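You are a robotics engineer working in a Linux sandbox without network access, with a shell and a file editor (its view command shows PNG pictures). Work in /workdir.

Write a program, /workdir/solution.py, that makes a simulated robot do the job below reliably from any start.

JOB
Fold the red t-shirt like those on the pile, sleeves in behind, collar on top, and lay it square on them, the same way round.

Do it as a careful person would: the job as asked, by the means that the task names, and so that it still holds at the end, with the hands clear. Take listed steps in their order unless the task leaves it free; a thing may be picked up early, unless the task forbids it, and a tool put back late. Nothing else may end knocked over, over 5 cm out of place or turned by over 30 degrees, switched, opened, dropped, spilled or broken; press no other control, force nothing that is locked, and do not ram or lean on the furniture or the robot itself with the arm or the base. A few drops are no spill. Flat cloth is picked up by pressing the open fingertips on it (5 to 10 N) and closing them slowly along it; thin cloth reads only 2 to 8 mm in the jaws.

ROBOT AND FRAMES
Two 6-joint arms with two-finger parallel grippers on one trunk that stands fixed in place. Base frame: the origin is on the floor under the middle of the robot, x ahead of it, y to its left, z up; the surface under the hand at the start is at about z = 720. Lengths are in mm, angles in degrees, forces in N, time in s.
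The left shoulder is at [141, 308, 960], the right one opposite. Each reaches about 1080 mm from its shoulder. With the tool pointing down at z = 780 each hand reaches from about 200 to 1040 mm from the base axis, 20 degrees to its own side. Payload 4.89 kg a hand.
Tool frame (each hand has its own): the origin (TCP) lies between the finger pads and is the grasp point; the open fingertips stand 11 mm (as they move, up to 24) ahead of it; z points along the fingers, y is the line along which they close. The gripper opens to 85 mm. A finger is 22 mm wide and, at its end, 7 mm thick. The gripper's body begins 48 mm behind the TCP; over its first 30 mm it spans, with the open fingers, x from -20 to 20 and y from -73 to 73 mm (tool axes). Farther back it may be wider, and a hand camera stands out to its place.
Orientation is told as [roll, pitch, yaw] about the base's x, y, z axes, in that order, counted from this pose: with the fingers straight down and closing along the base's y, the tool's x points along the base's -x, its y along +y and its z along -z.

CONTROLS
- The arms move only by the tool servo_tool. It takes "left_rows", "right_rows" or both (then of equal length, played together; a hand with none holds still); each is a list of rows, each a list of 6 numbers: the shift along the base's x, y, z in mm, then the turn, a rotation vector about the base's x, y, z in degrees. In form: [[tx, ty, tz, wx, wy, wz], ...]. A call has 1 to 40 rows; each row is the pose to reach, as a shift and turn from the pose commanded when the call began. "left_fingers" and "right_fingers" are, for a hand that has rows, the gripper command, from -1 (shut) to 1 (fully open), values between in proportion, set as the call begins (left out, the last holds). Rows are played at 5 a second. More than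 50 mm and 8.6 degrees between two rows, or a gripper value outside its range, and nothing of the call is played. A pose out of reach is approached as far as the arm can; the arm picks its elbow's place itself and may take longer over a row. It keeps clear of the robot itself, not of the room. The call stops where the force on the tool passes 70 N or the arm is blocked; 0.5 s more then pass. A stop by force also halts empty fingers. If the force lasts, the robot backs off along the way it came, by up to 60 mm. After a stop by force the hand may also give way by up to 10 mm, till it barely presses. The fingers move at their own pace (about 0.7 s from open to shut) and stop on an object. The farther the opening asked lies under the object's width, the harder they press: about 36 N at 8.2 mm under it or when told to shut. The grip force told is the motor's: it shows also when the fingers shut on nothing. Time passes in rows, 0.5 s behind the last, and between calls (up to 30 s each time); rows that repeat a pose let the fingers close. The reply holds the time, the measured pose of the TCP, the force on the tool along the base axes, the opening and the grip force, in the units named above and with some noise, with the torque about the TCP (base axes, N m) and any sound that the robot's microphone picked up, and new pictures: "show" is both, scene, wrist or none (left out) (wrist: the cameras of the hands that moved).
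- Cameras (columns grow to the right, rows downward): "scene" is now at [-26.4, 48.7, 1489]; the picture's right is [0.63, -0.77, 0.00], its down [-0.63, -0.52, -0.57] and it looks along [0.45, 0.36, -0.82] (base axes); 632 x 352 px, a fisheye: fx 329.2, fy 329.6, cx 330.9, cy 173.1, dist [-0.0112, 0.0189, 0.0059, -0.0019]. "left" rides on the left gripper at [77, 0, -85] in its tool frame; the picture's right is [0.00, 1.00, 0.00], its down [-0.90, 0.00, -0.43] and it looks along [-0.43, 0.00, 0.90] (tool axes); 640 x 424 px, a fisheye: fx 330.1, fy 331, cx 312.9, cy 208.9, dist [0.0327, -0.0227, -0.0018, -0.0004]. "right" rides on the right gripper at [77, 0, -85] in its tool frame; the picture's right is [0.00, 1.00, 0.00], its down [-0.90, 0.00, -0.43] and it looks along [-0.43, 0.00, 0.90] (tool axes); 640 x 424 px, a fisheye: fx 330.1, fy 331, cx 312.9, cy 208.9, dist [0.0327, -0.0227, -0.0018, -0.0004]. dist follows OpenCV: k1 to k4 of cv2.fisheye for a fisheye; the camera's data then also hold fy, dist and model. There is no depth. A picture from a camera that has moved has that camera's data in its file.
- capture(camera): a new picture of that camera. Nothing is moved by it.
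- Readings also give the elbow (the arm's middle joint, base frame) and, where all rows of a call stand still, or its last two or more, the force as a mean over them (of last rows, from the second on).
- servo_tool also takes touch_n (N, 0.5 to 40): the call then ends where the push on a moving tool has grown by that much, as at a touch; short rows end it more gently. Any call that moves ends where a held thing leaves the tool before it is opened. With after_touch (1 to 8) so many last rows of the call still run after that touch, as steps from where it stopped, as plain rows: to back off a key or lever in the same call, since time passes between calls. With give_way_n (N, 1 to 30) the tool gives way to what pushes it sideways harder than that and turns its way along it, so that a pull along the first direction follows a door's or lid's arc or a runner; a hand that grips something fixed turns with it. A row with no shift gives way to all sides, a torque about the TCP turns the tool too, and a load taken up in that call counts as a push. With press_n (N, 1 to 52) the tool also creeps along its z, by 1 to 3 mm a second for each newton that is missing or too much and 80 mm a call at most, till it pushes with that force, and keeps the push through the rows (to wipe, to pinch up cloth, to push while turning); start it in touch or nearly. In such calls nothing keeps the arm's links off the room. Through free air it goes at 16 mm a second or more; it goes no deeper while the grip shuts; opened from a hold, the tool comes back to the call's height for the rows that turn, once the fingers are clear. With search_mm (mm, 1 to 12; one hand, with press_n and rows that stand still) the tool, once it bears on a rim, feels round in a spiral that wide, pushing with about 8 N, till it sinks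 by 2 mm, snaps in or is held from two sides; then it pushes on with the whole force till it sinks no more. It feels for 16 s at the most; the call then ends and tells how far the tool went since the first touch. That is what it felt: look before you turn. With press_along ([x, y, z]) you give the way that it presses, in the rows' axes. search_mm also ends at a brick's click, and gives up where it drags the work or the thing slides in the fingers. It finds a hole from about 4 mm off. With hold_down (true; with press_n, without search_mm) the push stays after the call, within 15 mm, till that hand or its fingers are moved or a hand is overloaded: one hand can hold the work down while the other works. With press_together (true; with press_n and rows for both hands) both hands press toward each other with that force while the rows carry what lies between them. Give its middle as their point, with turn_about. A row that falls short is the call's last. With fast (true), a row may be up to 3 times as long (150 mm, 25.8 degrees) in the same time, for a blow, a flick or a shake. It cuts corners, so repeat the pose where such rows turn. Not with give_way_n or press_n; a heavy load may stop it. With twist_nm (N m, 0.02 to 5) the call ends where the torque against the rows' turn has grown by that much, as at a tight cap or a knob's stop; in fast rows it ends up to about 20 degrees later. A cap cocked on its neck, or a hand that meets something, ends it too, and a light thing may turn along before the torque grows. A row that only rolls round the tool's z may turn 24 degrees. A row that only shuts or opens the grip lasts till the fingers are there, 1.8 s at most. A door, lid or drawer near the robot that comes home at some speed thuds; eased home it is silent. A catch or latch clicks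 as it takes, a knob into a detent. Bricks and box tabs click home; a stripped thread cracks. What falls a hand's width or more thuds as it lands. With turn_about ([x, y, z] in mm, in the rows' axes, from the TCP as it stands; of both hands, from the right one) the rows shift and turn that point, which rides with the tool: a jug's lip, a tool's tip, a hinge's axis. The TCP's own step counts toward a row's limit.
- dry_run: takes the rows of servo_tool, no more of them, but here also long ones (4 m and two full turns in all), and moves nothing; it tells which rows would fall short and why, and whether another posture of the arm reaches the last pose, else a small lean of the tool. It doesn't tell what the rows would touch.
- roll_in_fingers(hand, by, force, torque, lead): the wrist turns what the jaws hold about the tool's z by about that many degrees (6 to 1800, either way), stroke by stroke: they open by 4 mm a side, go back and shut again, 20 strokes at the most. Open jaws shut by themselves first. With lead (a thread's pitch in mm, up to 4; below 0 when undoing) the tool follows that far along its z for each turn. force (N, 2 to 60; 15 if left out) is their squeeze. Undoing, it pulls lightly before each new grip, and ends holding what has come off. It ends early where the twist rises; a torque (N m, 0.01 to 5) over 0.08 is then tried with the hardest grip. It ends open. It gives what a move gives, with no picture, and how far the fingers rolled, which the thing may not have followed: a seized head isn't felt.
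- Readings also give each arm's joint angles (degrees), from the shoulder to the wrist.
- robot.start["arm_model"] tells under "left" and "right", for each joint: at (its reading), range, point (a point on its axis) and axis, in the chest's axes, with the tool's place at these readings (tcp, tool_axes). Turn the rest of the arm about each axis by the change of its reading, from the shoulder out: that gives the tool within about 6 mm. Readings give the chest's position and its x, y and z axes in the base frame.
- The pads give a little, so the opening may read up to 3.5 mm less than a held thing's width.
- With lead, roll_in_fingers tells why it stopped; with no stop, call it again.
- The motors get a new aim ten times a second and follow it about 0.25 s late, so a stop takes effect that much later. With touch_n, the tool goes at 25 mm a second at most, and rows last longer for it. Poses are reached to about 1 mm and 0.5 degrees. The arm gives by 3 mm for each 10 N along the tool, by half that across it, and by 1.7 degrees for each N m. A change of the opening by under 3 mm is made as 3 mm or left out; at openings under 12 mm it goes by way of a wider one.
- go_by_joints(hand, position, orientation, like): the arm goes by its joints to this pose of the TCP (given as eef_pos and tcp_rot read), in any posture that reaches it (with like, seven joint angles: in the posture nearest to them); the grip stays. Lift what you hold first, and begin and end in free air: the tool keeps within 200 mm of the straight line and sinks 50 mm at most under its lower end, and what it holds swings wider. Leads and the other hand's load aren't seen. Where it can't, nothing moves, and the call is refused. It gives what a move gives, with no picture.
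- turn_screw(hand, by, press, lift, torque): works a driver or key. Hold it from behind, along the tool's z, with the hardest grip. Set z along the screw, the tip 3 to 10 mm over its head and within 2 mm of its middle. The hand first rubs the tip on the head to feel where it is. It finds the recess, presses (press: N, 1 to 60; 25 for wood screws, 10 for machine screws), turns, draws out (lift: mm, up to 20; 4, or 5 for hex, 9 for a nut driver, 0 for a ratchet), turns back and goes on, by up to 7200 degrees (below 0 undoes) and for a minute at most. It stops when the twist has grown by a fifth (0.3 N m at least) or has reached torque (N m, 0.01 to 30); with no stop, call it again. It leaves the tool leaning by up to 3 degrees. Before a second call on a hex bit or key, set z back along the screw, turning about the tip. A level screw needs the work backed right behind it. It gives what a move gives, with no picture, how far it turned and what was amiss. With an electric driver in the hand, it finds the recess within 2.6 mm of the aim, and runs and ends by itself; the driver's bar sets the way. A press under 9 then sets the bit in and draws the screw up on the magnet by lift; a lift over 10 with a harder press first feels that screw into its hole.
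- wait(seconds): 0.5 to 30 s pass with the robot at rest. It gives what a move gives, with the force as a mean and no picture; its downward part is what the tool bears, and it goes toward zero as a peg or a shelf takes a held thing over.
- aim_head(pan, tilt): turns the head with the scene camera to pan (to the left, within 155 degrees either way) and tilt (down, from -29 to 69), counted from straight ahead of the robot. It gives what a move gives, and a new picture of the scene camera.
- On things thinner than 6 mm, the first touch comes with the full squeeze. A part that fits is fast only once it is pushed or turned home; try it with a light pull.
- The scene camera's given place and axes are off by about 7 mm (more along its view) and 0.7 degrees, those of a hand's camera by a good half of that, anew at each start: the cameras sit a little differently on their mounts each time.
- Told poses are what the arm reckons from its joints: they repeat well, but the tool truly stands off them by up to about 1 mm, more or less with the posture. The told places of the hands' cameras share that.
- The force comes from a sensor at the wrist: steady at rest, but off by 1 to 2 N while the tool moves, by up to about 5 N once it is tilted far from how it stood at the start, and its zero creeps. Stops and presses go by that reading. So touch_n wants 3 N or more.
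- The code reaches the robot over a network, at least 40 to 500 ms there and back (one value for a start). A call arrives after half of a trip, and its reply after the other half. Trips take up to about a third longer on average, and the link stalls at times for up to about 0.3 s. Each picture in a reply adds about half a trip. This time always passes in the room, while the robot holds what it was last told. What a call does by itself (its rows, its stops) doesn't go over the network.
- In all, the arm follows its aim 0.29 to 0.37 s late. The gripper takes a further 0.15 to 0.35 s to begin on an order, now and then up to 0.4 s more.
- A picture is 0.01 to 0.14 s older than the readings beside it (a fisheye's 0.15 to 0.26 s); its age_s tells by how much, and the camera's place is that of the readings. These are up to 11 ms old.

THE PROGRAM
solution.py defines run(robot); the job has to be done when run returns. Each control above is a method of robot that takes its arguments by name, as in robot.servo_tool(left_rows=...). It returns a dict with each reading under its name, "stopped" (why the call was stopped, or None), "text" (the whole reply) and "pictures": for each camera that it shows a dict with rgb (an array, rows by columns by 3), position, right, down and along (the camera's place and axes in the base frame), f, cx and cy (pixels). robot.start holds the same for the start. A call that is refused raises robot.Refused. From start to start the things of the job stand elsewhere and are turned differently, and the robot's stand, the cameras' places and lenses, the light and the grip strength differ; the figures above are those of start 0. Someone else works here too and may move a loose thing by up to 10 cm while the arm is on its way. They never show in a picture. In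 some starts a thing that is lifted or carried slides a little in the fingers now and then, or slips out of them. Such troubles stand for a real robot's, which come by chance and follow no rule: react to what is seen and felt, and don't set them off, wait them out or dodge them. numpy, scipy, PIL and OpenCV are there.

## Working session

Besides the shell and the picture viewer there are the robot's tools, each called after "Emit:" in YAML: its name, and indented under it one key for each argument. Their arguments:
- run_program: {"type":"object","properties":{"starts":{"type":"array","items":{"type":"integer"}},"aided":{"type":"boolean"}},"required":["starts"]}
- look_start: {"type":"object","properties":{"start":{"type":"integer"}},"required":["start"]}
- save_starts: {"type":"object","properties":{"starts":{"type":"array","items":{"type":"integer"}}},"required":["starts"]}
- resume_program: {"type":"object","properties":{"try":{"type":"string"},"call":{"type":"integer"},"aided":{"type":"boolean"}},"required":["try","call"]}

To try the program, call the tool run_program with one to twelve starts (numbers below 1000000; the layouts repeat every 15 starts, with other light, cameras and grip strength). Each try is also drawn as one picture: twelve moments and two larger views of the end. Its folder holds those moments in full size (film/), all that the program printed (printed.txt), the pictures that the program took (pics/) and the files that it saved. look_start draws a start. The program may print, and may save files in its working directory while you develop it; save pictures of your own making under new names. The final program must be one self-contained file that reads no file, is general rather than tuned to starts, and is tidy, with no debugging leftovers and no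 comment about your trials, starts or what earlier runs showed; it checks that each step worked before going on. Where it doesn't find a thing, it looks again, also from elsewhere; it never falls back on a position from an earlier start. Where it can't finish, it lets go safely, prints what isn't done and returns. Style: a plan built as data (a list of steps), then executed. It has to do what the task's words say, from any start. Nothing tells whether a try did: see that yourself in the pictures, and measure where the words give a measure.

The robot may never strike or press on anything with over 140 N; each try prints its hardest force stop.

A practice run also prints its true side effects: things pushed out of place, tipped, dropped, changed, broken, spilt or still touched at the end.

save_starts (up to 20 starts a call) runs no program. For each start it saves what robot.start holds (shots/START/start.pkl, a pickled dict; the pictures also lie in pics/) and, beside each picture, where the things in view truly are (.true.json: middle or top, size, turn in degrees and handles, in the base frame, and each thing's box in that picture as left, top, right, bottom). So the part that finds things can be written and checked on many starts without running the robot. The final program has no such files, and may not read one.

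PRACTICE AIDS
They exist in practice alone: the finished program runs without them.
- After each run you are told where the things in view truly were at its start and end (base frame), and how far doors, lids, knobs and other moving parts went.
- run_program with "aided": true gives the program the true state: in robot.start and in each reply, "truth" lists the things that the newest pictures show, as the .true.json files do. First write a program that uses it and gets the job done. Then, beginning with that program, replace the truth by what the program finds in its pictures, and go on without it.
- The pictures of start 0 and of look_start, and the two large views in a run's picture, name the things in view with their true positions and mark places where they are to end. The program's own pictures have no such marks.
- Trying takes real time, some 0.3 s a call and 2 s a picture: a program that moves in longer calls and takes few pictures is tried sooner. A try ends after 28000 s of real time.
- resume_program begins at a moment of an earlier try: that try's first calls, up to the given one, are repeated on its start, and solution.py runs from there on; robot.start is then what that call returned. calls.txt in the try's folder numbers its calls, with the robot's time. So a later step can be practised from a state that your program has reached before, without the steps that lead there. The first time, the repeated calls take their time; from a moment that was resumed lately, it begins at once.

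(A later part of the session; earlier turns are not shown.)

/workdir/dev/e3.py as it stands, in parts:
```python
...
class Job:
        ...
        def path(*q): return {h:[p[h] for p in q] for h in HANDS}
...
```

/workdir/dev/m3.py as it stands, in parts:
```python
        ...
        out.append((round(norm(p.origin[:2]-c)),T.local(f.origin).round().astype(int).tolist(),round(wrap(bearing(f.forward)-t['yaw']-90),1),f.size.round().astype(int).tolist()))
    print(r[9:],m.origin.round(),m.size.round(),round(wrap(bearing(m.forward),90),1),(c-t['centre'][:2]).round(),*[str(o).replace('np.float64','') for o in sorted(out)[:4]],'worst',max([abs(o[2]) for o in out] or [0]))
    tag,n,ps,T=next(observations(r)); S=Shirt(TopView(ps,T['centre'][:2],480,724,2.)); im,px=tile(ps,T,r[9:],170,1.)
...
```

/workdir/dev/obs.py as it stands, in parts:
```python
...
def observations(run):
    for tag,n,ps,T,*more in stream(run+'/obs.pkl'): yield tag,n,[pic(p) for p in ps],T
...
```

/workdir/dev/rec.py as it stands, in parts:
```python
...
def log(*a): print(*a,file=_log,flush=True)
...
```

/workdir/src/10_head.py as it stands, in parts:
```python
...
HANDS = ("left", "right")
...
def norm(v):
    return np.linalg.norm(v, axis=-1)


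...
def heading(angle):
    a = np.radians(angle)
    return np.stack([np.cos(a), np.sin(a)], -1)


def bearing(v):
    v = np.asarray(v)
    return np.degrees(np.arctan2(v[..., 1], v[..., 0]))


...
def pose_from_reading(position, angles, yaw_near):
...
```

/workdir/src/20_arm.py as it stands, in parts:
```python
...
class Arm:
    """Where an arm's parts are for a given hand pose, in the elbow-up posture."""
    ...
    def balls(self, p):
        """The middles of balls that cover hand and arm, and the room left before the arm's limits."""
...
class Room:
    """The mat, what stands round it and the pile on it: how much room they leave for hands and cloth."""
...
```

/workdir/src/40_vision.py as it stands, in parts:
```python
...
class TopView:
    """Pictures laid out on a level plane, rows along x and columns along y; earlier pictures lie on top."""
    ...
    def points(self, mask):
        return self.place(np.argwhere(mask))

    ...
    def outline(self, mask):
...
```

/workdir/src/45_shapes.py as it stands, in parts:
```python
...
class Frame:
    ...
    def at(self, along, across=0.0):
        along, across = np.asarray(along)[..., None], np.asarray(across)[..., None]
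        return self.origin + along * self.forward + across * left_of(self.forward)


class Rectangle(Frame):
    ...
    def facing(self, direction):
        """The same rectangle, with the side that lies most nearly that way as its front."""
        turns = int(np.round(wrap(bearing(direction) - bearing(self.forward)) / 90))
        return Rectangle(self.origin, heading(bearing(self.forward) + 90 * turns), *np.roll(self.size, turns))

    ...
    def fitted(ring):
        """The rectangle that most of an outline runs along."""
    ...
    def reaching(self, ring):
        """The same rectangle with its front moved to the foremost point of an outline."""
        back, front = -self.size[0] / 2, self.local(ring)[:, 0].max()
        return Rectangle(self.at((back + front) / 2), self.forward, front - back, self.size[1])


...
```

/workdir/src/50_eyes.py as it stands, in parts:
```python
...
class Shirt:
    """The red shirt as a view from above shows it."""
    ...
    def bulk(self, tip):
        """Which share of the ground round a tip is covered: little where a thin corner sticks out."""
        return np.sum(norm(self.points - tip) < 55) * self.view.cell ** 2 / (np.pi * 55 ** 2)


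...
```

View /workdir/view/a.png

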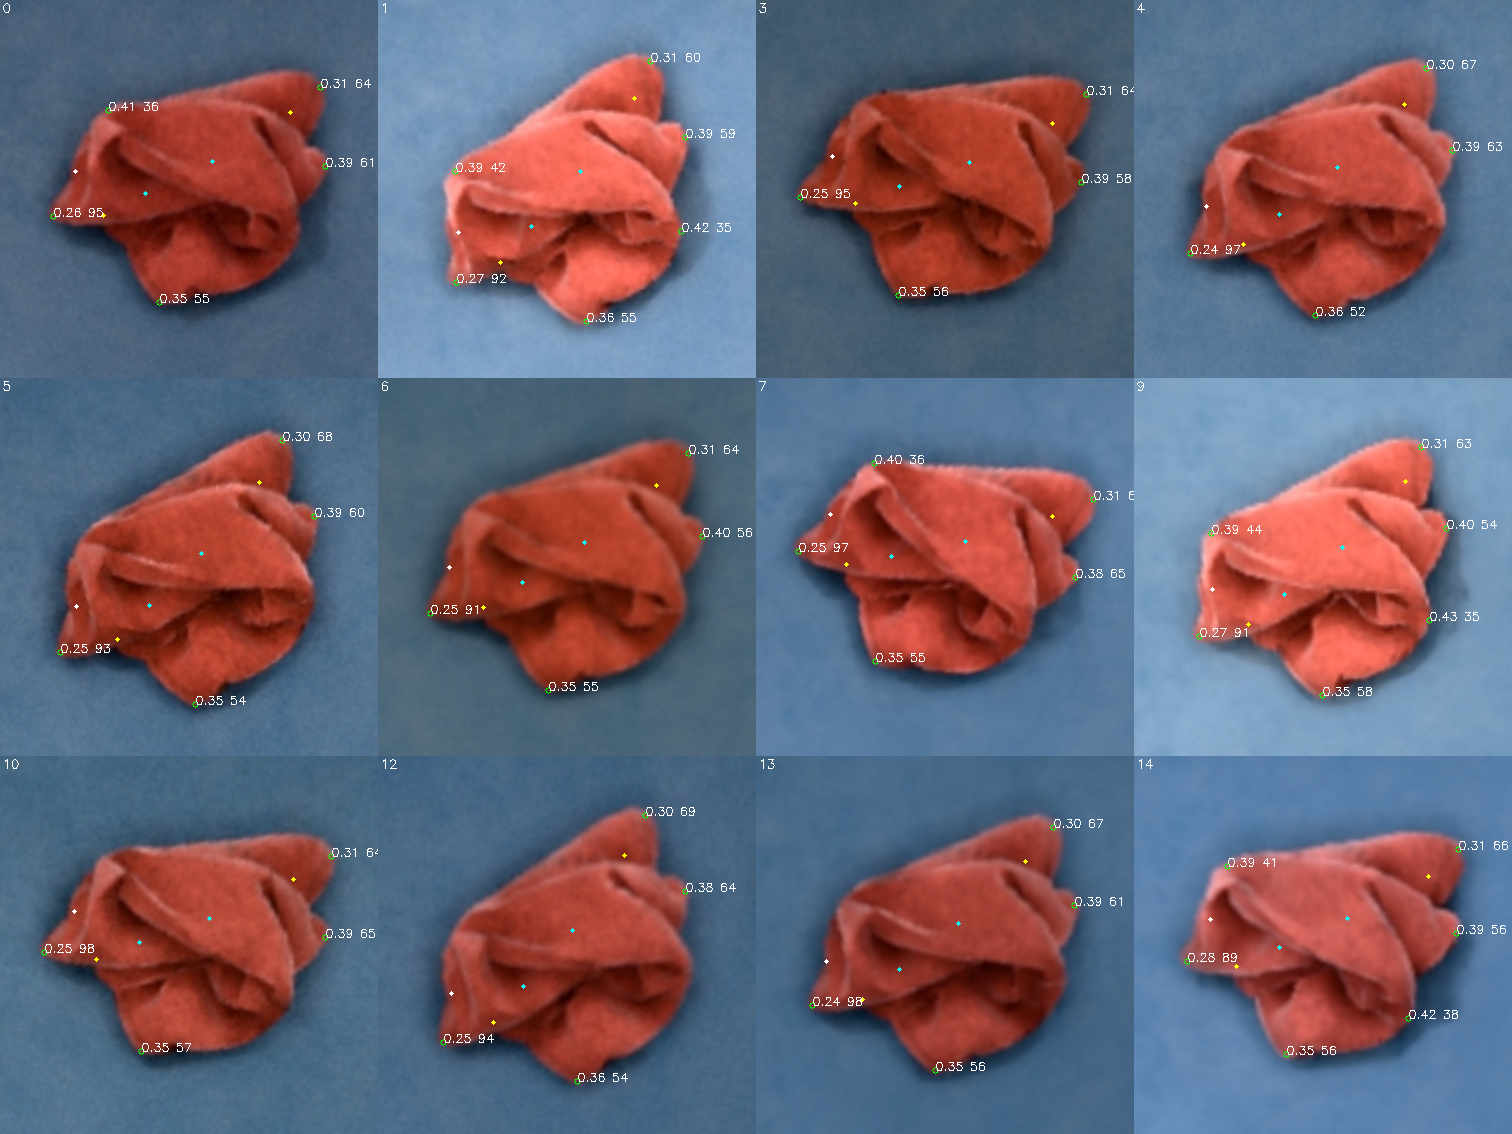

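```bash
cd /workdir && grep -H 'STOP\|^     ' runs/00[2-9]*/log.txt runs/01*/log.txt | cut -c1-330 | head -50; for r in 0 1 3 4 5 6 7 9 10 12 13 14; do echo -n "$r: "; grep -h '^obs heap' runs/005_start$r/log.txt | cut -c1-100; done; cat > dev/p4.py <<'E'
import sys; sys.path.insert(0,'/workdir/dev')
from obs import *
for r in (0,1,3,4,5,6,7,9,10,12,13,14):
    for tag,n,ps,T in observations(f'runs/005_start{r}'):
        if tag!='heap': continue
        S=Shirt(TopView(ps,T['centre'][:2],480,724,2.)); O=S.outline; c=S.points.mean(0)
        print(r,[(round(S.bulk(p),2),round(norm(p-c)),round(np.sum(norm(S.points-p)<120)*4/np.pi/120**2,2)) for p in sorted(O.ring[O.corners],key=S.bulk)[:3]]); break
E
python3 dev/p4.py | sed 's/np.float64//g'
```

```text
runs/005_start0/log.txt:      left joints allow a turn about the tool's z of: [140.0, -210.0] / right joints allow a turn about the tool's z of: [140.0, -200.0]
runs/005_start0/log.txt:      left joints allow a turn about the tool's z of: [150.0, -190.0] / right joints allow a turn about the tool's z of: [190.0, -150.0]
runs/005_start0/log.txt:      left joints allow a turn about the tool's z of: [160.0, -180.0] / right joints allow a turn about the tool's z of: [180.0, -160.0]
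runs/005_start0/log.txt:      left joints allow a turn about the tool's z of: [180.0, -160.0] / right joints allow a turn about the tool's z of: [170.0, -180.0]
runs/005_start0/log.txt:      left joints allow a turn about the tool's z of: [120.0, -230.0] / right joints allow a turn about the tool's z of: [190.0, -150.0]
runs/005_start0/log.txt:      left joints allow a turn about the tool's z of: [190.0, -150.0] / right joints allow a turn about the tool's z of: [190.0, -150.0]
runs/005_start0/log.txt:      left joints allow a turn about the tool's z of: [150.0, -190.0] / right joints allow a turn about the tool's z of: [140.0, -200.0]
runs/005_start0/log.txt:      left joints allow a turn about the tool's z of: [150.0, -190.0] / right joints allow a turn about the tool's z of: [220.0, -120.0]
runs/005_start0/log.txt:      left joints allow a turn about the tool's z of: [190.0, -160.0] / right joints allow a turn about the tool's z of: [160.0, -190.0]
runs/005_start0/log.txt:      left joints allow a turn about the tool's z of: [180.0, -160.0] / right joints allow a turn about the tool's z of: [170.0, -180.0]
runs/005_start0/log.txt:      left joints allow a turn about the tool's z of: [310.0, -40.0] / right joints allow a turn about the tool's z of: [190.0, -150.0]
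runs/005_start0/log.txt:      left joints allow a turn about the tool's z of: [310.0, -40.0]
runs/005_start0/log.txt:#27 [98] t=31.0 heap> n=7 touch_n=6 STOP row 7 (left hand): the force on the tool changed by as much as w |l 735 188 745.3 r 0 -0 126 F -0 -0 2 w45.6
runs/005_start0/log.txt:      left joints allow a turn about the tool's z of: [310.0, -40.0]
runs/005_start0/log.txt:      left joints allow a turn about the tool's z of: [310.0, -40.0]
runs/005_start0/log.txt:      left joints allow a turn about the tool's z of: [240.0, -100.0]
runs/005_start0/log.txt:      left joints allow a turn about the tool's z of: [230.0, -110.0]
runs/005_start0/log.txt:      left joints allow a turn about the tool's z of: [180.0, -170.0] / right joints allow a turn about the tool's z of: [170.0, -170.0]
runs/005_start0/log.txt:      left joints allow a turn about the tool's z of: [100.0, -240.0] / right joints allow a turn about the tool's z of: [190.0, -150.0]
runs/005_start0/log.txt:      left joints allow a turn about the tool's z of: [100.0, -240.0]
runs/005_start0/log.txt:#36 [369] t=55.4 one1> n=7 touch_n=6 STOP row 7 (left hand): the force on the tool changed by as much as w |l 509 290 744.6 r -0 0 -70 F -1 -0 2 w45.0
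runs/005_start0/log.txt:      left joints allow a turn about the tool's z of: [100.0, -240.0]
runs/005_start0/log.txt:      left joints allow a turn about the tool's z of: [100.0, -240.0]
runs/005_start0/log.txt:      left joints allow a turn about the tool's z of: [130.0, -220.0]
runs/005_start0/log.txt:      left joints allow a turn about the tool's z of: [130.0, -210.0]
runs/005_start0/log.txt:      left joints allow a turn about the tool's z of: [190.0, -150.0] / right joints allow a turn about the tool's z of: [150.0, -190.0]
runs/005_start0/log.txt:         0.        ,   0.        ]), 'right': array([ 510.8697405 , -222.96326316,  744.        ,  -81.75654827,
runs/005_start0/log.txt:          0.        ,    0.        ])}
runs/005_start0/log.txt:      left joints allow a turn about the tool's z of: [200.0, -140.0] / right joints allow a turn about the tool's z of: [190.0, -150.0]
runs/005_start0/log.txt:      left joints allow a turn about the tool's z of: [200.0, -140.0]
runs/005_start0/log.txt:#45 [585] t=82.2 one1> n=7 touch_n=6 STOP row 7 (left hand): the force on the tool changed by as much as w |l 412 112 744.9 r 0 0 8 F -1 -1 3 w45.6
runs/005_start0/log.txt:      left joints allow a turn about the tool's z of: [200.0, -140.0]
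runs/005_start0/log.txt:      left joints allow a turn about the tool's z of: [200.0, -140.0]
runs/005_start0/log.txt:      left joints allow a turn about the tool's z of: [190.0, -150.0]
runs/005_start0/log.txt:      left joints allow a turn about the tool's z of: [190.0, -150.0]
runs/005_start0/log.txt:      left joints allow a turn about the tool's z of: [180.0, -160.0] / right joints allow a turn about the tool's z of: [160.0, -180.0]
runs/005_start0/log.txt:         0.        ,   0.        ]), 'right': array([564.0635823 ,  81.31164393, 744.        ,  17.83975632,
runs/005_start0/log.txt:         0.        ,   0.        ])}
runs/005_start0/log.txt:      left joints allow a turn about the tool's z of: [190.0, -150.0] / right joints allow a turn about the tool's z of: [150.0, -190.0]
runs/005_start0/log.txt:      left joints allow a turn about the tool's z of: [190.0, -150.0] / right joints allow a turn about the tool's z of: [150.0, -190.0]
runs/005_start0/log.txt:#54 [946] t=109.5 one2> n=7 touch_n=6 STOP row 7 (left hand): the force on the tool changed by as much as w |l 940 254 744.8 r 0 0 18 F -0 -0 2 w45.3
runs/005_start0/log.txt:      left joints allow a turn about the tool's z of: [190.0, -150.0]
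runs/005_start0/log.txt:#55 [983] t=111.7 one2> n=7 touch_n=6 STOP row 7 (right hand): the force on the tool changed by as much as  |r 563 82 744.0 r 0 0 18 F -0 -1 3 w45.3
runs/005_start0/log.txt:      right joints allow a turn about the tool's z of: [150.0, -190.0]
runs/005_start0/log.txt:      left joints allow a turn about the tool's z of: [190.0, -150.0] / right joints allow a turn about the tool's z of: [150.0, -190.0]
runs/005_start0/log.txt:      left joints allow a turn about the tool's z of: [230.0, -120.0] / right joints allow a turn about the tool's z of: [210.0, -130.0]
runs/005_start0/log.txt:#58 [1186] t=124.4 one2> n=6 touch_n=3.5 STOP row 6 (right hand): the force on the tool changed by as much as  |l 894 506 1159.4 r -11 -5 68 F -0 -3 0 w6.8 |r 761 12 1159.6 r -12 -16 70 F -0 2 0 w4.0
runs/005_start0/log.txt:      left joints allow a turn about the tool's z of: [220.0, -120.0] / right joints allow a turn about the tool's z of: [220.0, -120.0]
runs/005_start0/log.txt:      left joints allow a turn about the tool's z of: [200.0, -150.0] / right joints allow a turn about the tool's z of: [190.0, -150.0]
runs/005_start0/log.txt:      left joints allow a turn about the tool's z of: [190.0, -150.0] / right joints allow a turn about the tool's z of: [180.0, -160.0]
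0: obs heap [653. 288.] area 35612 {'name': 'red t-shirt', 'centre': [660.0, 274.0, 746.0], 'corners': 
1: obs heap [616. 138.] area 35140 {'name': 'red t-shirt', 'centre': [614.0, 126.0, 746.0], 'corners': 
3: obs heap [674.  75.] area 37180 {'name': 'red t-shirt', 'centre': [680.0, 63.0, 746.0], 'corners': [
4: obs heap [610. 109.] area 36188 {'name': 'red t-shirt', 'centre': [610.0, 98.0, 746.0], 'corners': [
5: obs heap [768. 290.] area 37920 {'name': 'red t-shirt', 'centre': [763.0, 280.0, 746.0], 'corners': 
6: obs heap [657. 161.] area 37340 {'name': 'red t-shirt', 'centre': [659.0, 150.0, 746.0], 'corners': 
7: obs heap [658. 162.] area 36060 {'name': 'red t-shirt', 'centre': [665.0, 156.0, 746.0], 'corners': 
9: obs heap [621.  88.] area 34652 {'name': 'red t-shirt', 'centre': [622.0, 74.0, 746.0], 'corners': [
10: obs heap [728. 140.] area 36412 {'name': 'red t-shirt', 'centre': [735.0, 131.0, 746.0], 'corners': 
12: obs heap [754. 186.] area 37048 {'name': 'red t-shirt', 'centre': [749.0, 181.0, 746.0], 'corners': 
13: obs heap [600. 154.] area 35732 {'name': 'red t-shirt', 'centre': [600.0, 145.0, 746.0], 'corners': 
14: obs heap [602.  62.] area 35040 {'name': 'red t-shirt', 'centre': [609.0, 49.0, 746.0], 'corners': [
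0 [((0.26), 136, (0.27)), ((0.31), 137, (0.26)), ((0.35), 114, (0.34))]
1 [((0.27), 133, (0.28)), ((0.31), 138, (0.26)), ((0.36), 113, (0.34))]
3 [((0.25), 140, (0.27)), ((0.31), 141, (0.26)), ((0.35), 116, (0.34))]
4 [((0.24), 140, (0.26)), ((0.3), 138, (0.26)), ((0.36), 113, (0.34))]
5 [((0.25), 143, (0.26)), ((0.3), 142, (0.26)), ((0.35), 117, (0.34))]
6 [((0.25), 140, (0.27)), ((0.31), 140, (0.26)), ((0.35), 116, (0.34))]
7 [((0.25), 137, (0.27)), ((0.31), 139, (0.26)), ((0.35), 114, (0.34))]
9 [((0.27), 133, (0.28)), ((0.31), 137, (0.26)), ((0.35), 113, (0.34))]
10 [((0.25), 139, (0.27)), ((0.31), 140, (0.26)), ((0.35), 115, (0.34))]
12 [((0.25), 141, (0.26)), ((0.3), 140, (0.26)), ((0.36), 114, (0.34))]
13 [((0.24), 140, (0.26)), ((0.3), 138, (0.26)), ((0.35), 114, (0.34))]
14 [((0.28), 132, (0.29)), ((0.31), 138, (0.25)), ((0.35), 113, (0.34))]
```

```bash
cd /workdir && grep -H 'STOP' runs/00[2-9]*/log.txt runs/01*/log.txt | grep -v 'changed by as much' | cut -c1-260 | head -30; echo; for r in 0 1 3 4 5 6 7 9 10 12 13 14; do echo -n "$r: "; grep -h '^#' runs/005_start$r/log.txt | grep -v 'touch_n=6' | python3 -c "
import sys,re
o=[]
for l in sys.stdin:
    w=[float(x) for x in re.findall(r' w([\d.]+)',l)]
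    if w and min(w)<15: o.append(('/' if '=-1.0' in l else '')+','.join(f'{x:.0f}' for x in w))
print(' '.join(o))"; done; grep -h 'touch_n=3.5' runs/005_start13/log.txt | head -2; cat runs/005_start7/printed.txt | tail -5
```

```text
runs/005_start0/log.txt:#72 [1619] t=154.8 diag3> n=14  STOP row 13 (left hand): the arm was blocked (arm near the other arm) |l 458 682 1172.6 r 0 0 9 F -1 -1 1 w4.0 |r 371 274 1172.2 r 3 -2 12 F -2 0 0 w3.7
runs/005_start10/log.txt:#47 [645] t=95.2 one1> n=1 left_fingers=-1.0 right_fingers=-1.0 STOP row 1 (right hand): the force on the tool passed its limit at 70 |l 563 80 747.3 r -0 -0 -101 F -1 -0 4 w6.5 |r 362 -311 744.3 r 0 0 -103 F 0 1 1 w3.2
runs/005_start14/log.txt:#38 [508] t=74.7 one1> n=30  STOP row 30 (left hand): the arm was blocked; the commanded pose is n |l 379 500 779.1 r 0 0 105 F 0 1 0 w3.6
runs/005_start14/log.txt:#39 [533] t=77.3 one1> n=8 left_fingers=0.06 STOP row 6 (left hand): the arm was blocked (forearm on something out |l 377 502 779.2 r 0 0 105 F 1 -1 0 w45.2
runs/005_start14/log.txt:#40 [534] t=78.3 one1 n=11 fast=True left_fingers=1.0 right_fingers=1.0 STOP row 2 (left hand): the arm was blocked (forearm on something out |l 375 501 779.8 r 1 0 104 F -1 0 0 w85.3 |r 481 -509 1220.6 r 0 0 -12 F -0 -1 -0 w85.3
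runs/005_start7/log.txt:#101 [2122] t=195.4 one5> n=14 touch_n=3.5 STOP row 2 (left hand): the arm was blocked (arm near the other arm); |l 320 -29 906.4 r -0 0 -126 F 0 0 -0 w4.4 |r 488 117 901.9 r 0 0 58 F -0 -1 0 w4.8

0: /6 6 /4 4 /7 4 /8,4 7,4 7,4 7,4 /4,4 4,4 4,4 4,4 4,4 /4,4 3,4 3,4 3,4 3,4 /4,3 4,3 4,3 4,3 4,3 /4,4 4,4 4,4 4,4 4,4
1: /8 4 /3 3 /4,3 4,3 4,3 4,3 /4,4 4,4 4,4 4,4 4,4 /5,2 4,2 4,2 4,2 4,2 /4,3 4,3 4,4 4,3 4,3 /5,2 5,2 5,2 5,2 5,2 /5,3 5,3 5,3 5,3 5,3
3: /4 4 /6 5 /7,2 6,2 6,2 6,2 /3 3 /8,3 5,3 5,3 5,3 /6,4 6,4 6,4 6,4 /4,5 4,4 4,4 4,4 /7,5 4,4 4,4 4,3 /4,4 4,4 4,4 4,4
4: /4 4 /5 5 /6,4 6,4 6,4 6,4 /5 5 /4,5 4,5 4,5 4,5 /5 5
5: /4 4 /8 7 /5,6 5,5 5,5 5,5 /6 4 /3,3 3,3 3,3 3,3 /4,4 4,3 4,3 4,3 /4,4 4,4 4,4 4,4 /4,5 4,4 4,4 4,4
6: /4 4 /3 3 /4,3 4,3 4,3 4,3 /4,4 3,4 4,4 3,4 /4,4 4,4 4,4 4,4 /5,4 5,4 5,4 5,4 /5,4 5,4 5,4 5,4 /4,4 4,4 4,4 4,4 /5,4 5,4 5,4 5,4
7: /4 4 /3 3 /8 7 /7 7 /7,8 7,7 7,7 7,7 /10 9 /5,5 4,5 4,5 4,5 /8 8 /7 6
9: /4 4 /3 3 /3,8 3,5 3,5 3,5 /3,4 3,4 3,4 3,4 3,4 /4,3 4,3 4,3 4,3 4,3 /5,3 4,3 5,3 4,3 4,3 /5,3 5,3 5,3 5,3 5,3
10: /4 4 /3 3 /6,3 4,3 4,3 4,3 /3,4 3,4 3,4 3,4 3,4 /4,4 4,4 4,4 4,4 4,4 /3,3 3,3 3,3 3,3 3,3 /3,4 3,3 3,3 3,3 3,3
12: /5 5 /4 4 /4,4 4,4 4,4 4,4 /4 4 /6,4 6,4 6,4 6,4 /4,4 4,4 4,4 4,4 4,4 /4,4 4,3 4,3 4,3 4,3 /4 4 4
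13: /4 4 /4 4 /3,4 3,4 3,4 3,4 /3,3 3,3 3,3 3,3 /6,3 6,3 6,3 6,3 /7,3 7,3 7,3 7,3 /7,3 7,3 7,3 7,3 /7,2 7,2 7,2 7,2
14: /5 4 /4 4
#52 [782] t=100.3 one1> n=3 touch_n=3.5  |l 381 358 1159.1 r -0 -0 -80 F -1 -2 -1 w3.1 |r 382 -161 1159.8 r 0 -0 94 F 0 2 -1 w3.6
#64 [1124] t=128.7 diag2> n=2 touch_n=3.5  |l 342 323 1200.6 r 0 0 31 F -0 -2 -1 w3.1 |r 342 -127 1199.2 r -0 0 -19 F 0 2 0 w2.9
done 258.2 0.35
```

```bash
cd /workdir && sed -n 120,154p dev/e3.py | cut -c1-240; grep -h -B1 -A3 'dry' runs/005_start3/log.txt runs/00[234]*/log.txt runs/00[2345]*3/printed.txt | cut -c1-700 | head -20; cat > dev/p5.py <<'E'
import sys; sys.path.insert(0,'/workdir/dev')
from obs import *
S=pickle.load(open('shots/0/start.pkl','rb')); arms={h:Arm(S['arm_model'][h],np.array([0,0,960.])) for h in HANDS}; R=Room(arms)
def gap(l,r):
    P={h:pose_from_reading(q[:3],q[3:],0) for h,q in zip(HANDS,(l,r))}; f=[arms[h].balls(P[h])[0] for h in HANDS]
    g=norm(f[0][:,None]-f[1][None])-Arm.RADII[:,None]-Arm.RADII; return g.min().round(),np.unravel_index(g.argmin(),g.shape)
print('blocked',gap([458,682,1172.6,0,0,9],[371,274,1172.2,3,-2,12]),gap([320,-29,906.4,0,0,-126],[488,117,901.9,0,0,58]))
import re
L=[]
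for f in glob.glob('runs/0*/log.txt'):
    for l in open(f):
        m=re.findall(r'\|[lr] (\S+) (\S+) (\S+) r (\S+) (\S+) (\S+)',l)
        if len(m)==2 and 'blocked' not in l: L.append((*gap(*np.array(m,float)),f,l[:8]))
for q in sorted(L,key=lambda q:q[0])[:8]: print(q)
for run,n,tip in (('009_start13',53,None),('012_start13',16,None),('011_start13',19,None),('011_start13',32,None),('013_start13',28,None),('009_start13',41,0),('009_start13',29,0)):
    for tag,k,ps,T in observations('runs/'+run):
        if k!=n: continue
        z=780 if n in(32,28) else 727 if tip==0 else 734
        Sh=Shirt(TopView(ps,T['centre'][:2],480,z,2.)); ring=Sh.outline.ring; P=Rectangle.fitted(ring).facing(heading(14)).reaching(ring)
        print(run,n,P.origin.round(),bearing(P.forward).round(1),P.size.round(),'rear',P.at(-P.size[0]/2).round())
E
python3 dev/p5.py | sed 's/np.float64//g;s/np.int64//g'; grep -h 'show=scene' runs/012_start13/log.txt | cut -c1-160
```

```text
        s.let_go(HANDS,d); s.shirt=E-d*depth/2.3; return True

def run(robot):
    robot=Rec(robot); J=Job(robot); J.obs=open('obs.pkl','wb'); H=J.hands
    k=int(robot.start['truth'][0]['centre'][0]+robot.start['truth'][0]['centre'][1])
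    J.survey(); robot.aim_head(pan=float(bearing(J.shirt)),tilt=40)
    H.travel({'left':pose((550,150),1000,0),'right':pose((550,-150),1000,0)})
    for yaw in (0,80):
        log(robot.dry_run(left_rows=[[0,-10*i,0,0,0,yaw*min(1,i/5)] for i in range(1,15)],right_rows=[[0,10*i,0,0,0,-yaw*min(1,i/5)] for i in range(1,15)]).get('text'))
    J.observe('heap')
    c=J.view.points(J.mask).mean(0); tip=J.ring[np.argmax(norm(J.ring-c))]
    d=J.lay_out(*J.inset(tip,20)); J.observe('one1')
    state='ends0'; n=0; sh=0
    while robot.t<250 and sh<2:
        n+=1; T=robot.truth; S=np.array(T['own_corners'])[2:,:2]; N=np.array(T['neck'][:2])
        near=[J.ring[np.argmin(norm(J.ring-q))] for q in S]; off=[norm(a-q) for a,q in zip(near,S)]
        log('policy',state,off,norm(S[0]-S[1]))
        if state=='ends0':
            d=J.lay_out(*J.tip(-d)); state='ends'; J.observe(f'one{n}'); continue
        if max(off)<35 and norm(S[0]-S[1])>170 and state!='ends':
            if T['lies_open']>.8 and state=='top':
                out=unit(left_of(S[0]-S[1])); out*=np.sign(dot(out,N-np.array(T['centre'][:2]))); u=unit(S[0]-S[1]); pts=[]
                for sg in (1,-1):
                    r=J.ring[abs((J.ring-N)@u-sg*105)<4]; pts.append(r[np.argmax(r@out)]-15*out)
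                ok=J.spread(pts,[bearing(u)]*2,35,True,flip=True,span=230,depth=420,shake=k%2==0); sh+=1
            else:
                q=[J.inset(a,18) for a in near]
                ok=J.spread([a for a,_ in q],[bearing(o)+90 for _,o in q],40,False,depth=420,span=400,shake=k%2==0)
            if ok: state='top'; J.observe(f'top{n}'); continue
        if state=='ends':
            q=[J.tip(d),J.tip(-d)]
            if J.spread([a for a,_ in q],[bearing(o) for _,o in q],45,False): state='diag'; J.observe(f'diag{n}'); continue
        i=int(np.argmin(off)) if max(off)>=35 else int(np.argmax(norm(S-np.array(T['centre'][:2]))))
        d=J.lay_out(*J.inset(near[i],18)); state='ends'; J.observe(f'one{n}')
    print('done',robot.t,robot.truth['lies_open'])
blocked ((63.0), ((14), (4))) ((-8.0), ((8), (7)))
((-16.0), ((6), (7)), 'runs/005_start7/log.txt', '#102 [21')
((-14.0), ((6), (7)), 'runs/005_start7/log.txt', '#103 [21')
((-6.0), ((8), (7)), 'runs/005_start7/log.txt', '#100 [21')
((8.0), ((6), (6)), 'runs/006_start13/log.txt', '#70 [645')
((8.0), ((6), (6)), 'runs/006_start13/log.txt', '#73 [698')
((8.0), ((6), (6)), 'runs/006_start13/log.txt', '#76 [747')
((9.0), ((16), (7)), 'runs/005_start4/log.txt', '#98 [200')
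((9.0), ((6), (6)), 'runs/006_start13/log.txt', '#77 [769')
009_start13 53 [585. 111.] 12.9 [236. 195.] rear [469.  84.]
012_start13 16 [581. 107.] 14.1 [232. 205.] rear [469.  79.]
011_start13 19 [660. 128.] 14.4 [214. 213.] rear [556. 102.]
011_start13 32 [ 584. -309.] 22.6 [210. 184.] rear [ 487. -350.]
013_start13 28 [ 584. -313.] 26.0 [205. 202.] rear [ 492. -358.]
009_start13 41 [578. 108.] 13.5 [429. 188.] rear [369.  58.]
009_start13 29 [589.  85.] 11.8 [425. 242.] rear [381.  41.]
#12 [146] t=256.6 n=7 show=scene  |l 483 155 766.3 r 0 -0 -76 F -0 -0 -0 w7.2 |r 515 23 766.0 r -0 0 104 F 0 0 0 w6.0grep: runs/00[234]*/log.txt: No such file or directory
```

```bash
cd /workdir && wc -l src/* dev/*.py && cat src/10_head.py src/20_arm.py src/30_motion.py
```

```text
   108 src/10_head.py
   121 src/20_arm.py
   108 src/30_motion.py
   123 src/40_vision.py
   170 src/45_shapes.py
   167 src/50_eyes.py
   208 src/60_handling.py
   162 src/70_job.py
    64 dev/base.py
    20 dev/build.py
    31 dev/cam.py
    13 dev/e1.py
    43 dev/e2.py
   154 dev/e3.py
    18 dev/m1.py
    17 dev/m2.py
    22 dev/m3.py
   106 dev/mock.py
    15 dev/mont.py
    24 dev/obs.py
    13 dev/p1.py
    15 dev/p2.py
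    12 dev/p3.py
     7 dev/p4.py
    20 dev/p5.py
    10 dev/pp.py
    19 dev/r1.py
    60 dev/rec.py
    11 dev/seq.py
    13 dev/sheet.py
     8 dev/shots.py
    15 dev/sv.py
    17 dev/t1.py
    19 dev/v1.py
    10 dev/v2.py
    14 dev/v3.py
    10 dev/v4.py
    19 dev/x1.py
     9 dev/x2.py
    42 dev/x3.py
    15 dev/x4.py
  2052 total
"""Fold a crumpled red t-shirt and lay it square on the pile of folded ones.

Lengths are in mm and angles in degrees, in the robot's base frame. A hand's pose is
[x, y, z, yaw, lean x, lean y]: the lean is how far, and which way, the fingers point off the vertical.
"""
import itertools

import cv2
import numpy as np
from scipy import ndimage, optimize
from scipy.spatial import cKDTree
from scipy.spatial.transform import Rotation

HANDS = ("left", "right")
TABLE = 720.0            # about the height of the work surface
WALL_TOP = 1100.0        # whatever stands round the mat is taken to be this high
PLATE_FRONT = 170.0      # the plate that carries the arms ends here ...
PLATE_SIDE = 580.0       # ... and here,
PLATE_TOP = 800.0        # and is this high
LOOK_Z = 1220.0          # the hands look down from this height
HOVER_Z = 850.0          # and travel no lower than this
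OPEN = 85.0


class Trouble(Exception):
    """A step did not work out."""


def other(hand):
    return HANDS[hand == "left"]


# ---------------------------------------------------------------- geometry

def norm(v):
    return np.linalg.norm(v, axis=-1)


def unit(v):
    v = np.asarray(v, float)
    return v / (norm(v)[..., None] + 1e-9)


def heading(angle):
    a = np.radians(angle)
    return np.stack([np.cos(a), np.sin(a)], -1)


def bearing(v):
    v = np.asarray(v)
    return np.degrees(np.arctan2(v[..., 1], v[..., 0]))


def left_of(v):
    v = np.asarray(v)
    return np.stack([-v[..., 1], v[..., 0]], -1)


def dot(a, b):
    return (np.asarray(a) * b).sum(-1)


def wrap(angle, period=360.0):
    return (angle + period / 2) % period - period / 2


def pose(xy, z, yaw, lean=(0.0, 0.0)):
    """A pose, or an array of them if any argument is an array."""
    xy, lean = np.asarray(xy, float), np.asarray(lean, float)
    return np.stack(np.broadcast_arrays(xy[..., 0], xy[..., 1], z, yaw, lean[..., 0], lean[..., 1]), -1)


def raised(p, z):
    return pose(p[..., :2], z, p[..., 3], p[..., 4:])


def tool_axes(p):
    """The tool's x, y and z at a pose, as the columns of a matrix."""
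    q = np.reshape(p, (-1, 6))
    lean = Rotation.from_rotvec(np.c_[q[:, 5], -q[:, 4], np.zeros(len(q))], degrees=True)
    turn = lean * Rotation.from_euler("z", q[:, 3:4], degrees=True)
    return (turn.as_matrix() * [-1, 1, -1]).reshape(np.shape(p)[:-1] + (3, 3))


def tips_of(p):
    """Where the shut fingertips are at a pose."""
    return p[..., :3] + fingertip_reach(0.0) * tool_axes(p)[..., 2]


def with_tips_at(xy, z, yaw, lean=(0.0, 0.0)):
    p = pose(xy, z, yaw, lean)
    p[..., :3] += p[..., :3] - tips_of(p)
    return p


def pose_from_reading(position, angles, yaw_near):
    turn = Rotation.from_euler("xyz", angles, degrees=True)
    down = turn.apply([0, 0, -1])
    lean = unit(down[:2]) * np.degrees(np.arccos(np.clip(-down[2], -1, 1)))
    upright = Rotation.from_rotvec([lean[1], -lean[0], 0], degrees=True).inv() * turn
    yaw = bearing(upright.apply([1, 0, 0]))
    return pose(position[:2], position[2], yaw_near + wrap(yaw - yaw_near), lean)


def fingertip_reach(opening):
    """How far the fingertips stand ahead of the TCP."""
    return 24.0 - 13.0 * (opening / OPEN) ** 2


# ---------------------------------------------------------------- arms

class Arm:
    """Where an arm's parts are for a given hand pose, in the elbow-up posture."""

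    HAND_BALLS = np.array([[0, 0, 0, 22], [0, 38, -55, 32], [0, -38, -55, 32], [0, 0, -110, 45],
                           [77, 0, -95, 35], [0, 0, -175, 45], [0, 0, -255, 55]], float)
    RADII = np.r_[HAND_BALLS[:, 3], 58, 58, 48, 48, 55, 70, 70, 62, 62, 80]

    def __init__(self, model, chest):
        at = np.array(model["point"], float)
        self.base = at[0] + chest
        self.side = np.sign(at[0, 1])
        axis = np.array(model["axis"][1], float)
        self.offset = abs((at[5] - at[0]) @ axis)
        in_plane = at - np.outer(at @ axis, axis)
        self.upper, self.fore = norm(in_plane[3] - in_plane[1]), norm(in_plane[4] - in_plane[3])
        self.wrist = norm(at[6] - at[5]) / np.sqrt(2)
        self.tool = self.wrist + norm(np.array(model["tcp"]) - at[6])

    def azimuth(self, xy):
        """The direction of the arm's plane with the wrist over this place."""
        v = np.asarray(xy) - self.base[:2]
        return bearing(v) + self.side * np.degrees(np.arcsin(self.offset / np.maximum(norm(v), self.offset)))

    def balls(self, p):
        """The middles of balls that cover hand and arm, and the room left before the arm's limits."""
        axes = tool_axes(p)
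        hand = p[..., None, :3] + self.HAND_BALLS[:, :3] @ np.swapaxes(axes, -1, -2)
        along = axes[..., 2]
        knuckle = p[..., :3] - self.tool * along
        azimuth = self.azimuth(knuckle[..., :2])
        flat = np.zeros(azimuth.shape + (1,))
        out = np.concatenate([heading(azimuth), flat], -1)
        across = np.concatenate([heading(azimuth + 90), flat], -1)
        link = unit(np.cross(along, across))
        inner = knuckle - self.wrist * link
        outer = inner + self.side * self.offset * across
        u, h = dot(outer - self.base, out), outer[..., 2] - self.base[2]
        span = np.hypot(u, h)
        rise = np.arctan2(h, u) + np.arccos(np.clip((self.upper ** 2 + span ** 2 - self.fore ** 2)
                                                    / (2 * self.upper * span + 1e-9), -1, 1))
        elbow = self.base + self.upper * (out * np.cos(rise)[..., None] + np.sin(rise)[..., None] * [0, 0, 1])
        beside = -self.side * self.offset * across
        arm = np.stack([inner, outer] + [outer + (elbow - outer) * s for s in (0.25, 0.5, 0.75, 1.0)]
                       + [self.base + beside + (elbow - self.base) * s for s in (1.0, 0.67, 0.33, 0.0)], -2)
        roll = np.degrees(np.arctan2(dot(np.cross(link, axes[..., 0]), along), -dot(link, axes[..., 0])))
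        rough = p[..., 3] - azimuth
        roll = rough + wrap(roll - rough)
        room = np.minimum.reduce([self.upper + self.fore - 15 - span, span - 150, u - 90, 3 * (168 - abs(roll)),
                                  3 * (68 - np.degrees(np.arcsin(np.minimum(abs(dot(along, across)), 1))))])
        return np.concatenate([hand, arm], -2), room

    def leaning_to_reach(self, p):
        """The pose with the hand leaning about its fingertips as far as it takes to bring it within reach."""
        p = np.array(p, float)
        outward, tips = unit(p[..., :2] - self.base[:2]), tips_of(p)
        for _ in range(18):
            _, room = self.balls(p)
            short = (room < 12) & (norm(p[..., :2] - self.base[:2]) > 450) & (norm(p[..., 4:]) < 60)
            if not short.any():
                break
            p[..., 4:] += 4 * outward * short[..., None]
            p[..., :3] += tips - tips_of(p)
        return p


class Room:
    """The mat, what stands round it and the pile on it: how much room they leave for hands and cloth."""

    def __init__(self, arms):
        self.arms = arms
        self.normals, self.limits = np.zeros((0, 2)), np.zeros(0)
        self.middle = np.array([600.0, 0.0])
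        self.mat = self.pile = None
        self.pile_top = TABLE

    def set_mat(self, mat):
        self.mat, self.middle, corners = mat, mat.origin, mat.corners()
        self.normals = unit((corners + np.roll(corners, 1, 0)) / 2 - self.middle)
        self.limits = dot(self.normals, corners)

    def for_cloth(self, xy):
        """The distance from a place to the nearest thing that cloth should not lie on."""
        room = np.minimum((self.limits - xy @ self.normals.T).min(-1), xy[..., 0] - PLATE_FRONT)
        return room if self.pile is None else np.minimum(room, self.pile.distance(xy) - 25)

    def floor(self, xy):
        """The highest thing that open fingers may meet at this place."""
        return self.pile_top if self.pile is not None and self.pile.distance(xy) < 65 else TABLE

    def _round_arm(self, balls):
        walls = self.limits > 0
        above = balls[..., 2] - WALL_TOP
        inside = (self.limits[walls] - balls[..., :2] @ self.normals[walls].T).min(-1, initial=1e3)
        plate = np.maximum.reduce([balls[..., 0] - PLATE_FRONT, abs(balls[..., 1]) - PLATE_SIDE,
                                   balls[..., 2] - PLATE_TOP])
        room = (np.minimum(np.maximum(inside, above), plate) - Arm.RADII)[..., :10].min(-1)
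        table = (balls[..., 1:, 2] - Arm.RADII[1:]).min(-1) - TABLE
        return np.minimum(room, 4 * table)

    def for_hands(self, poses):
        """The least room that these hands' poses leave, to the arms' limits, the walls and each other."""
        found = [self.arms[hand].balls(p) for hand, p in poses.items()]
        room = np.inf
        for balls, reach in found:
            room = np.minimum(room, np.minimum(reach, self._round_arm(balls)))
        if len(found) == 2:
            gaps = norm(found[0][0][..., :, None, :] - found[1][0][..., None, :, :]) - Arm.RADII[:, None] - Arm.RADII
            room = np.minimum(room, gaps.min((-1, -2)) - 10)
        return room

    def places(self, step=40.0, turn=15.0):
        """Places on the free part of the mat, each with every direction."""
        ticks = np.arange(-640.0, 641.0, step)
        xy = self.middle + np.stack(np.meshgrid(ticks, ticks), -1).reshape(-1, 2)
        xy = xy[self.for_cloth(xy) > 100]
        angles = np.arange(-180.0, 180.0, turn)
        return np.repeat(xy, len(angles), 0), np.tile(angles, len(xy))


# ---------------------------------------------------------------- motion

class Hands:
    """Moves the two hands through poses and keeps their latest readings."""

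    def __init__(self, robot):
        self.robot, self.reading = robot, robot.start
        chest = np.array(robot.start["chest position"], float)
        self.arms = {hand: Arm(robot.start["arm_model"][hand], chest) for hand in HANDS}
        self.room = Room(self.arms)
        self.at = {hand: self.measured(hand) for hand in HANDS}

    def measured(self, hand):
        joints = self.reading[hand + "_joint angles"]
        return pose_from_reading(self.reading[hand + "_eef_pos"], self.reading[hand + "_tcp_rot"],
                                 self.arms[hand].side * (joints[6] - joints[0]))

    def opening(self, hand):
        return self.reading[hand + "_gripper_width"]

    def force(self, hand):
        return np.array(self.reading[hand + "_force"])

    def rows(self, paths, speed, spin=42.0):
        """Poses at five a second along the paths, which have equally many waypoints."""
        ways = {hand: np.vstack([self.at[hand], path]) for hand, path in paths.items()}
        legs = np.stack([np.diff(way, axis=0) for way in ways.values()])
        turns = np.hypot(legs[..., 3], norm(legs[..., 4:]))
        times = np.maximum(norm(legs[..., :3]) / speed, turns / spin).max(0) * 5
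        times = np.r_[0, np.cumsum(np.where(times < 0.01, 1.0, times))]
        ticks = np.linspace(0, times[-1], int(np.ceil(times[-1] - 1e-6)) + 1)[1:]
        return {hand: np.stack([np.interp(ticks, times, part) for part in way.T], -1) for hand, way in ways.items()}

    def move(self, paths, speed=240.0, spin=42.0, grips=None, show=None, **options):
        """Move along waypoints. Tells whether the move went to its end."""
        return self.play(self.rows(paths, speed, spin), grips, show, **options)

    def play(self, rows, grips=None, show=None, **options):
        count, first = len(next(iter(rows.values()))), 0
        while first < count:
            turned = np.max([abs(way[first:first + 40, 3] - self.at[hand][3]) for hand, way in rows.items()], 0)
            last = first + int(np.sum(np.maximum.accumulate(turned) < 160))
            call = dict(options, show=show) if show and last == count else dict(options)
            for hand, way in rows.items():
                part, origin = way[first:last], self.at[hand]
                turn = Rotation.from_matrix(tool_axes(part) @ tool_axes(origin).T).as_rotvec(degrees=True)
                call[hand + "_rows"] = np.c_[part[:, :3] - origin[:3], turn].round(3).tolist()
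            for hand, opening in (grips or {}).items():
                call[hand + "_fingers"] = 2 * opening / OPEN - 1
            self.reading, grips = self.robot.servo_tool(**call), None
            astray = False
            for hand, way in rows.items():
                off = self.measured(hand) - way[last - 1]
                lost = norm(off[:3]) > 15 or norm(off[3:]) > 5
                pressed = "press_n" in options
                self.at[hand] = self.measured(hand) if lost or pressed or self.reading["stopped"] else way[last - 1]
                astray |= lost and not pressed
            if astray or self.reading["stopped"]:
                return False
            first = last
        return True

    def grip(self, grips, **options):
        self.move({hand: [self.at[hand]] for hand in grips}, grips=grips, **options)

    def rest_pose(self, hand):
        arm = self.arms[hand]
        azimuth = bearing(self.room.middle - arm.base[:2]) + 45 * arm.side
        return pose(arm.base[:2] + 430 * heading(azimuth), LOOK_Z, azimuth)

    def swing(self, hand, start, goal, floor):
        """Waypoints from one pose to another: up to the floor, round the arm's base and down."""
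        arm = self.arms[hand]
        ends = [raised(p, max(p[2], floor)) for p in (start, goal)]
        share = np.linspace(0, 1, 7)
        way = ends[0] + np.outer(share, ends[1] - ends[0])
        radial = np.array([p[:2] - arm.base[:2] for p in ends])
        way[:, :2] = arm.base[:2] + (np.interp(share, (0, 1), norm(radial))[:, None]
                                     * heading(np.interp(share, (0, 1), bearing(radial))))
        way[1:-1] = arm.leaning_to_reach(way[1:-1])
        return np.vstack([way, goal])

    def travel(self, goals, grips=None, show=None):
        """Bring empty hands to poses, by the first of several routes that keeps them clear."""
        rest = {hand: self.rest_pose(hand) for hand in HANDS}
        routes = [[goals]]
        if len(goals) == 2:
            routes += [[{hand: goals[hand]} for hand in order] for order in (HANDS, HANDS[::-1])]
            routes += [[{b: rest[b]}, {a: goals[a]}, {b: goals[b]}] for a, b in (HANDS, HANDS[::-1])]
        routes += [[rest, goals]]
        best = None
        for route, floor in itertools.product(routes, (HOVER_Z, 1000.0)):
            at, legs, room = dict(self.at), [], np.inf
            for stage in route:
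                legs.append({hand: self.swing(hand, at[hand], goal, floor) for hand, goal in stage.items()})
                room = min(room, self.room.for_hands({**at, **legs[-1]})[:-1].min())
                at.update(stage)
            if best is None or room > best[0] + 3:
                best = room, legs
            if room > 5:
                break
        for leg in best[1]:
            opening = {hand: width for hand, width in (grips or {}).items() if hand in leg}
            if not self.move(leg, speed=400, spin=80, grips=opening, show=show if leg is best[1][-1] else None,
                             fast=True):
                raise Trouble("an arm did not get where it was sent")
```

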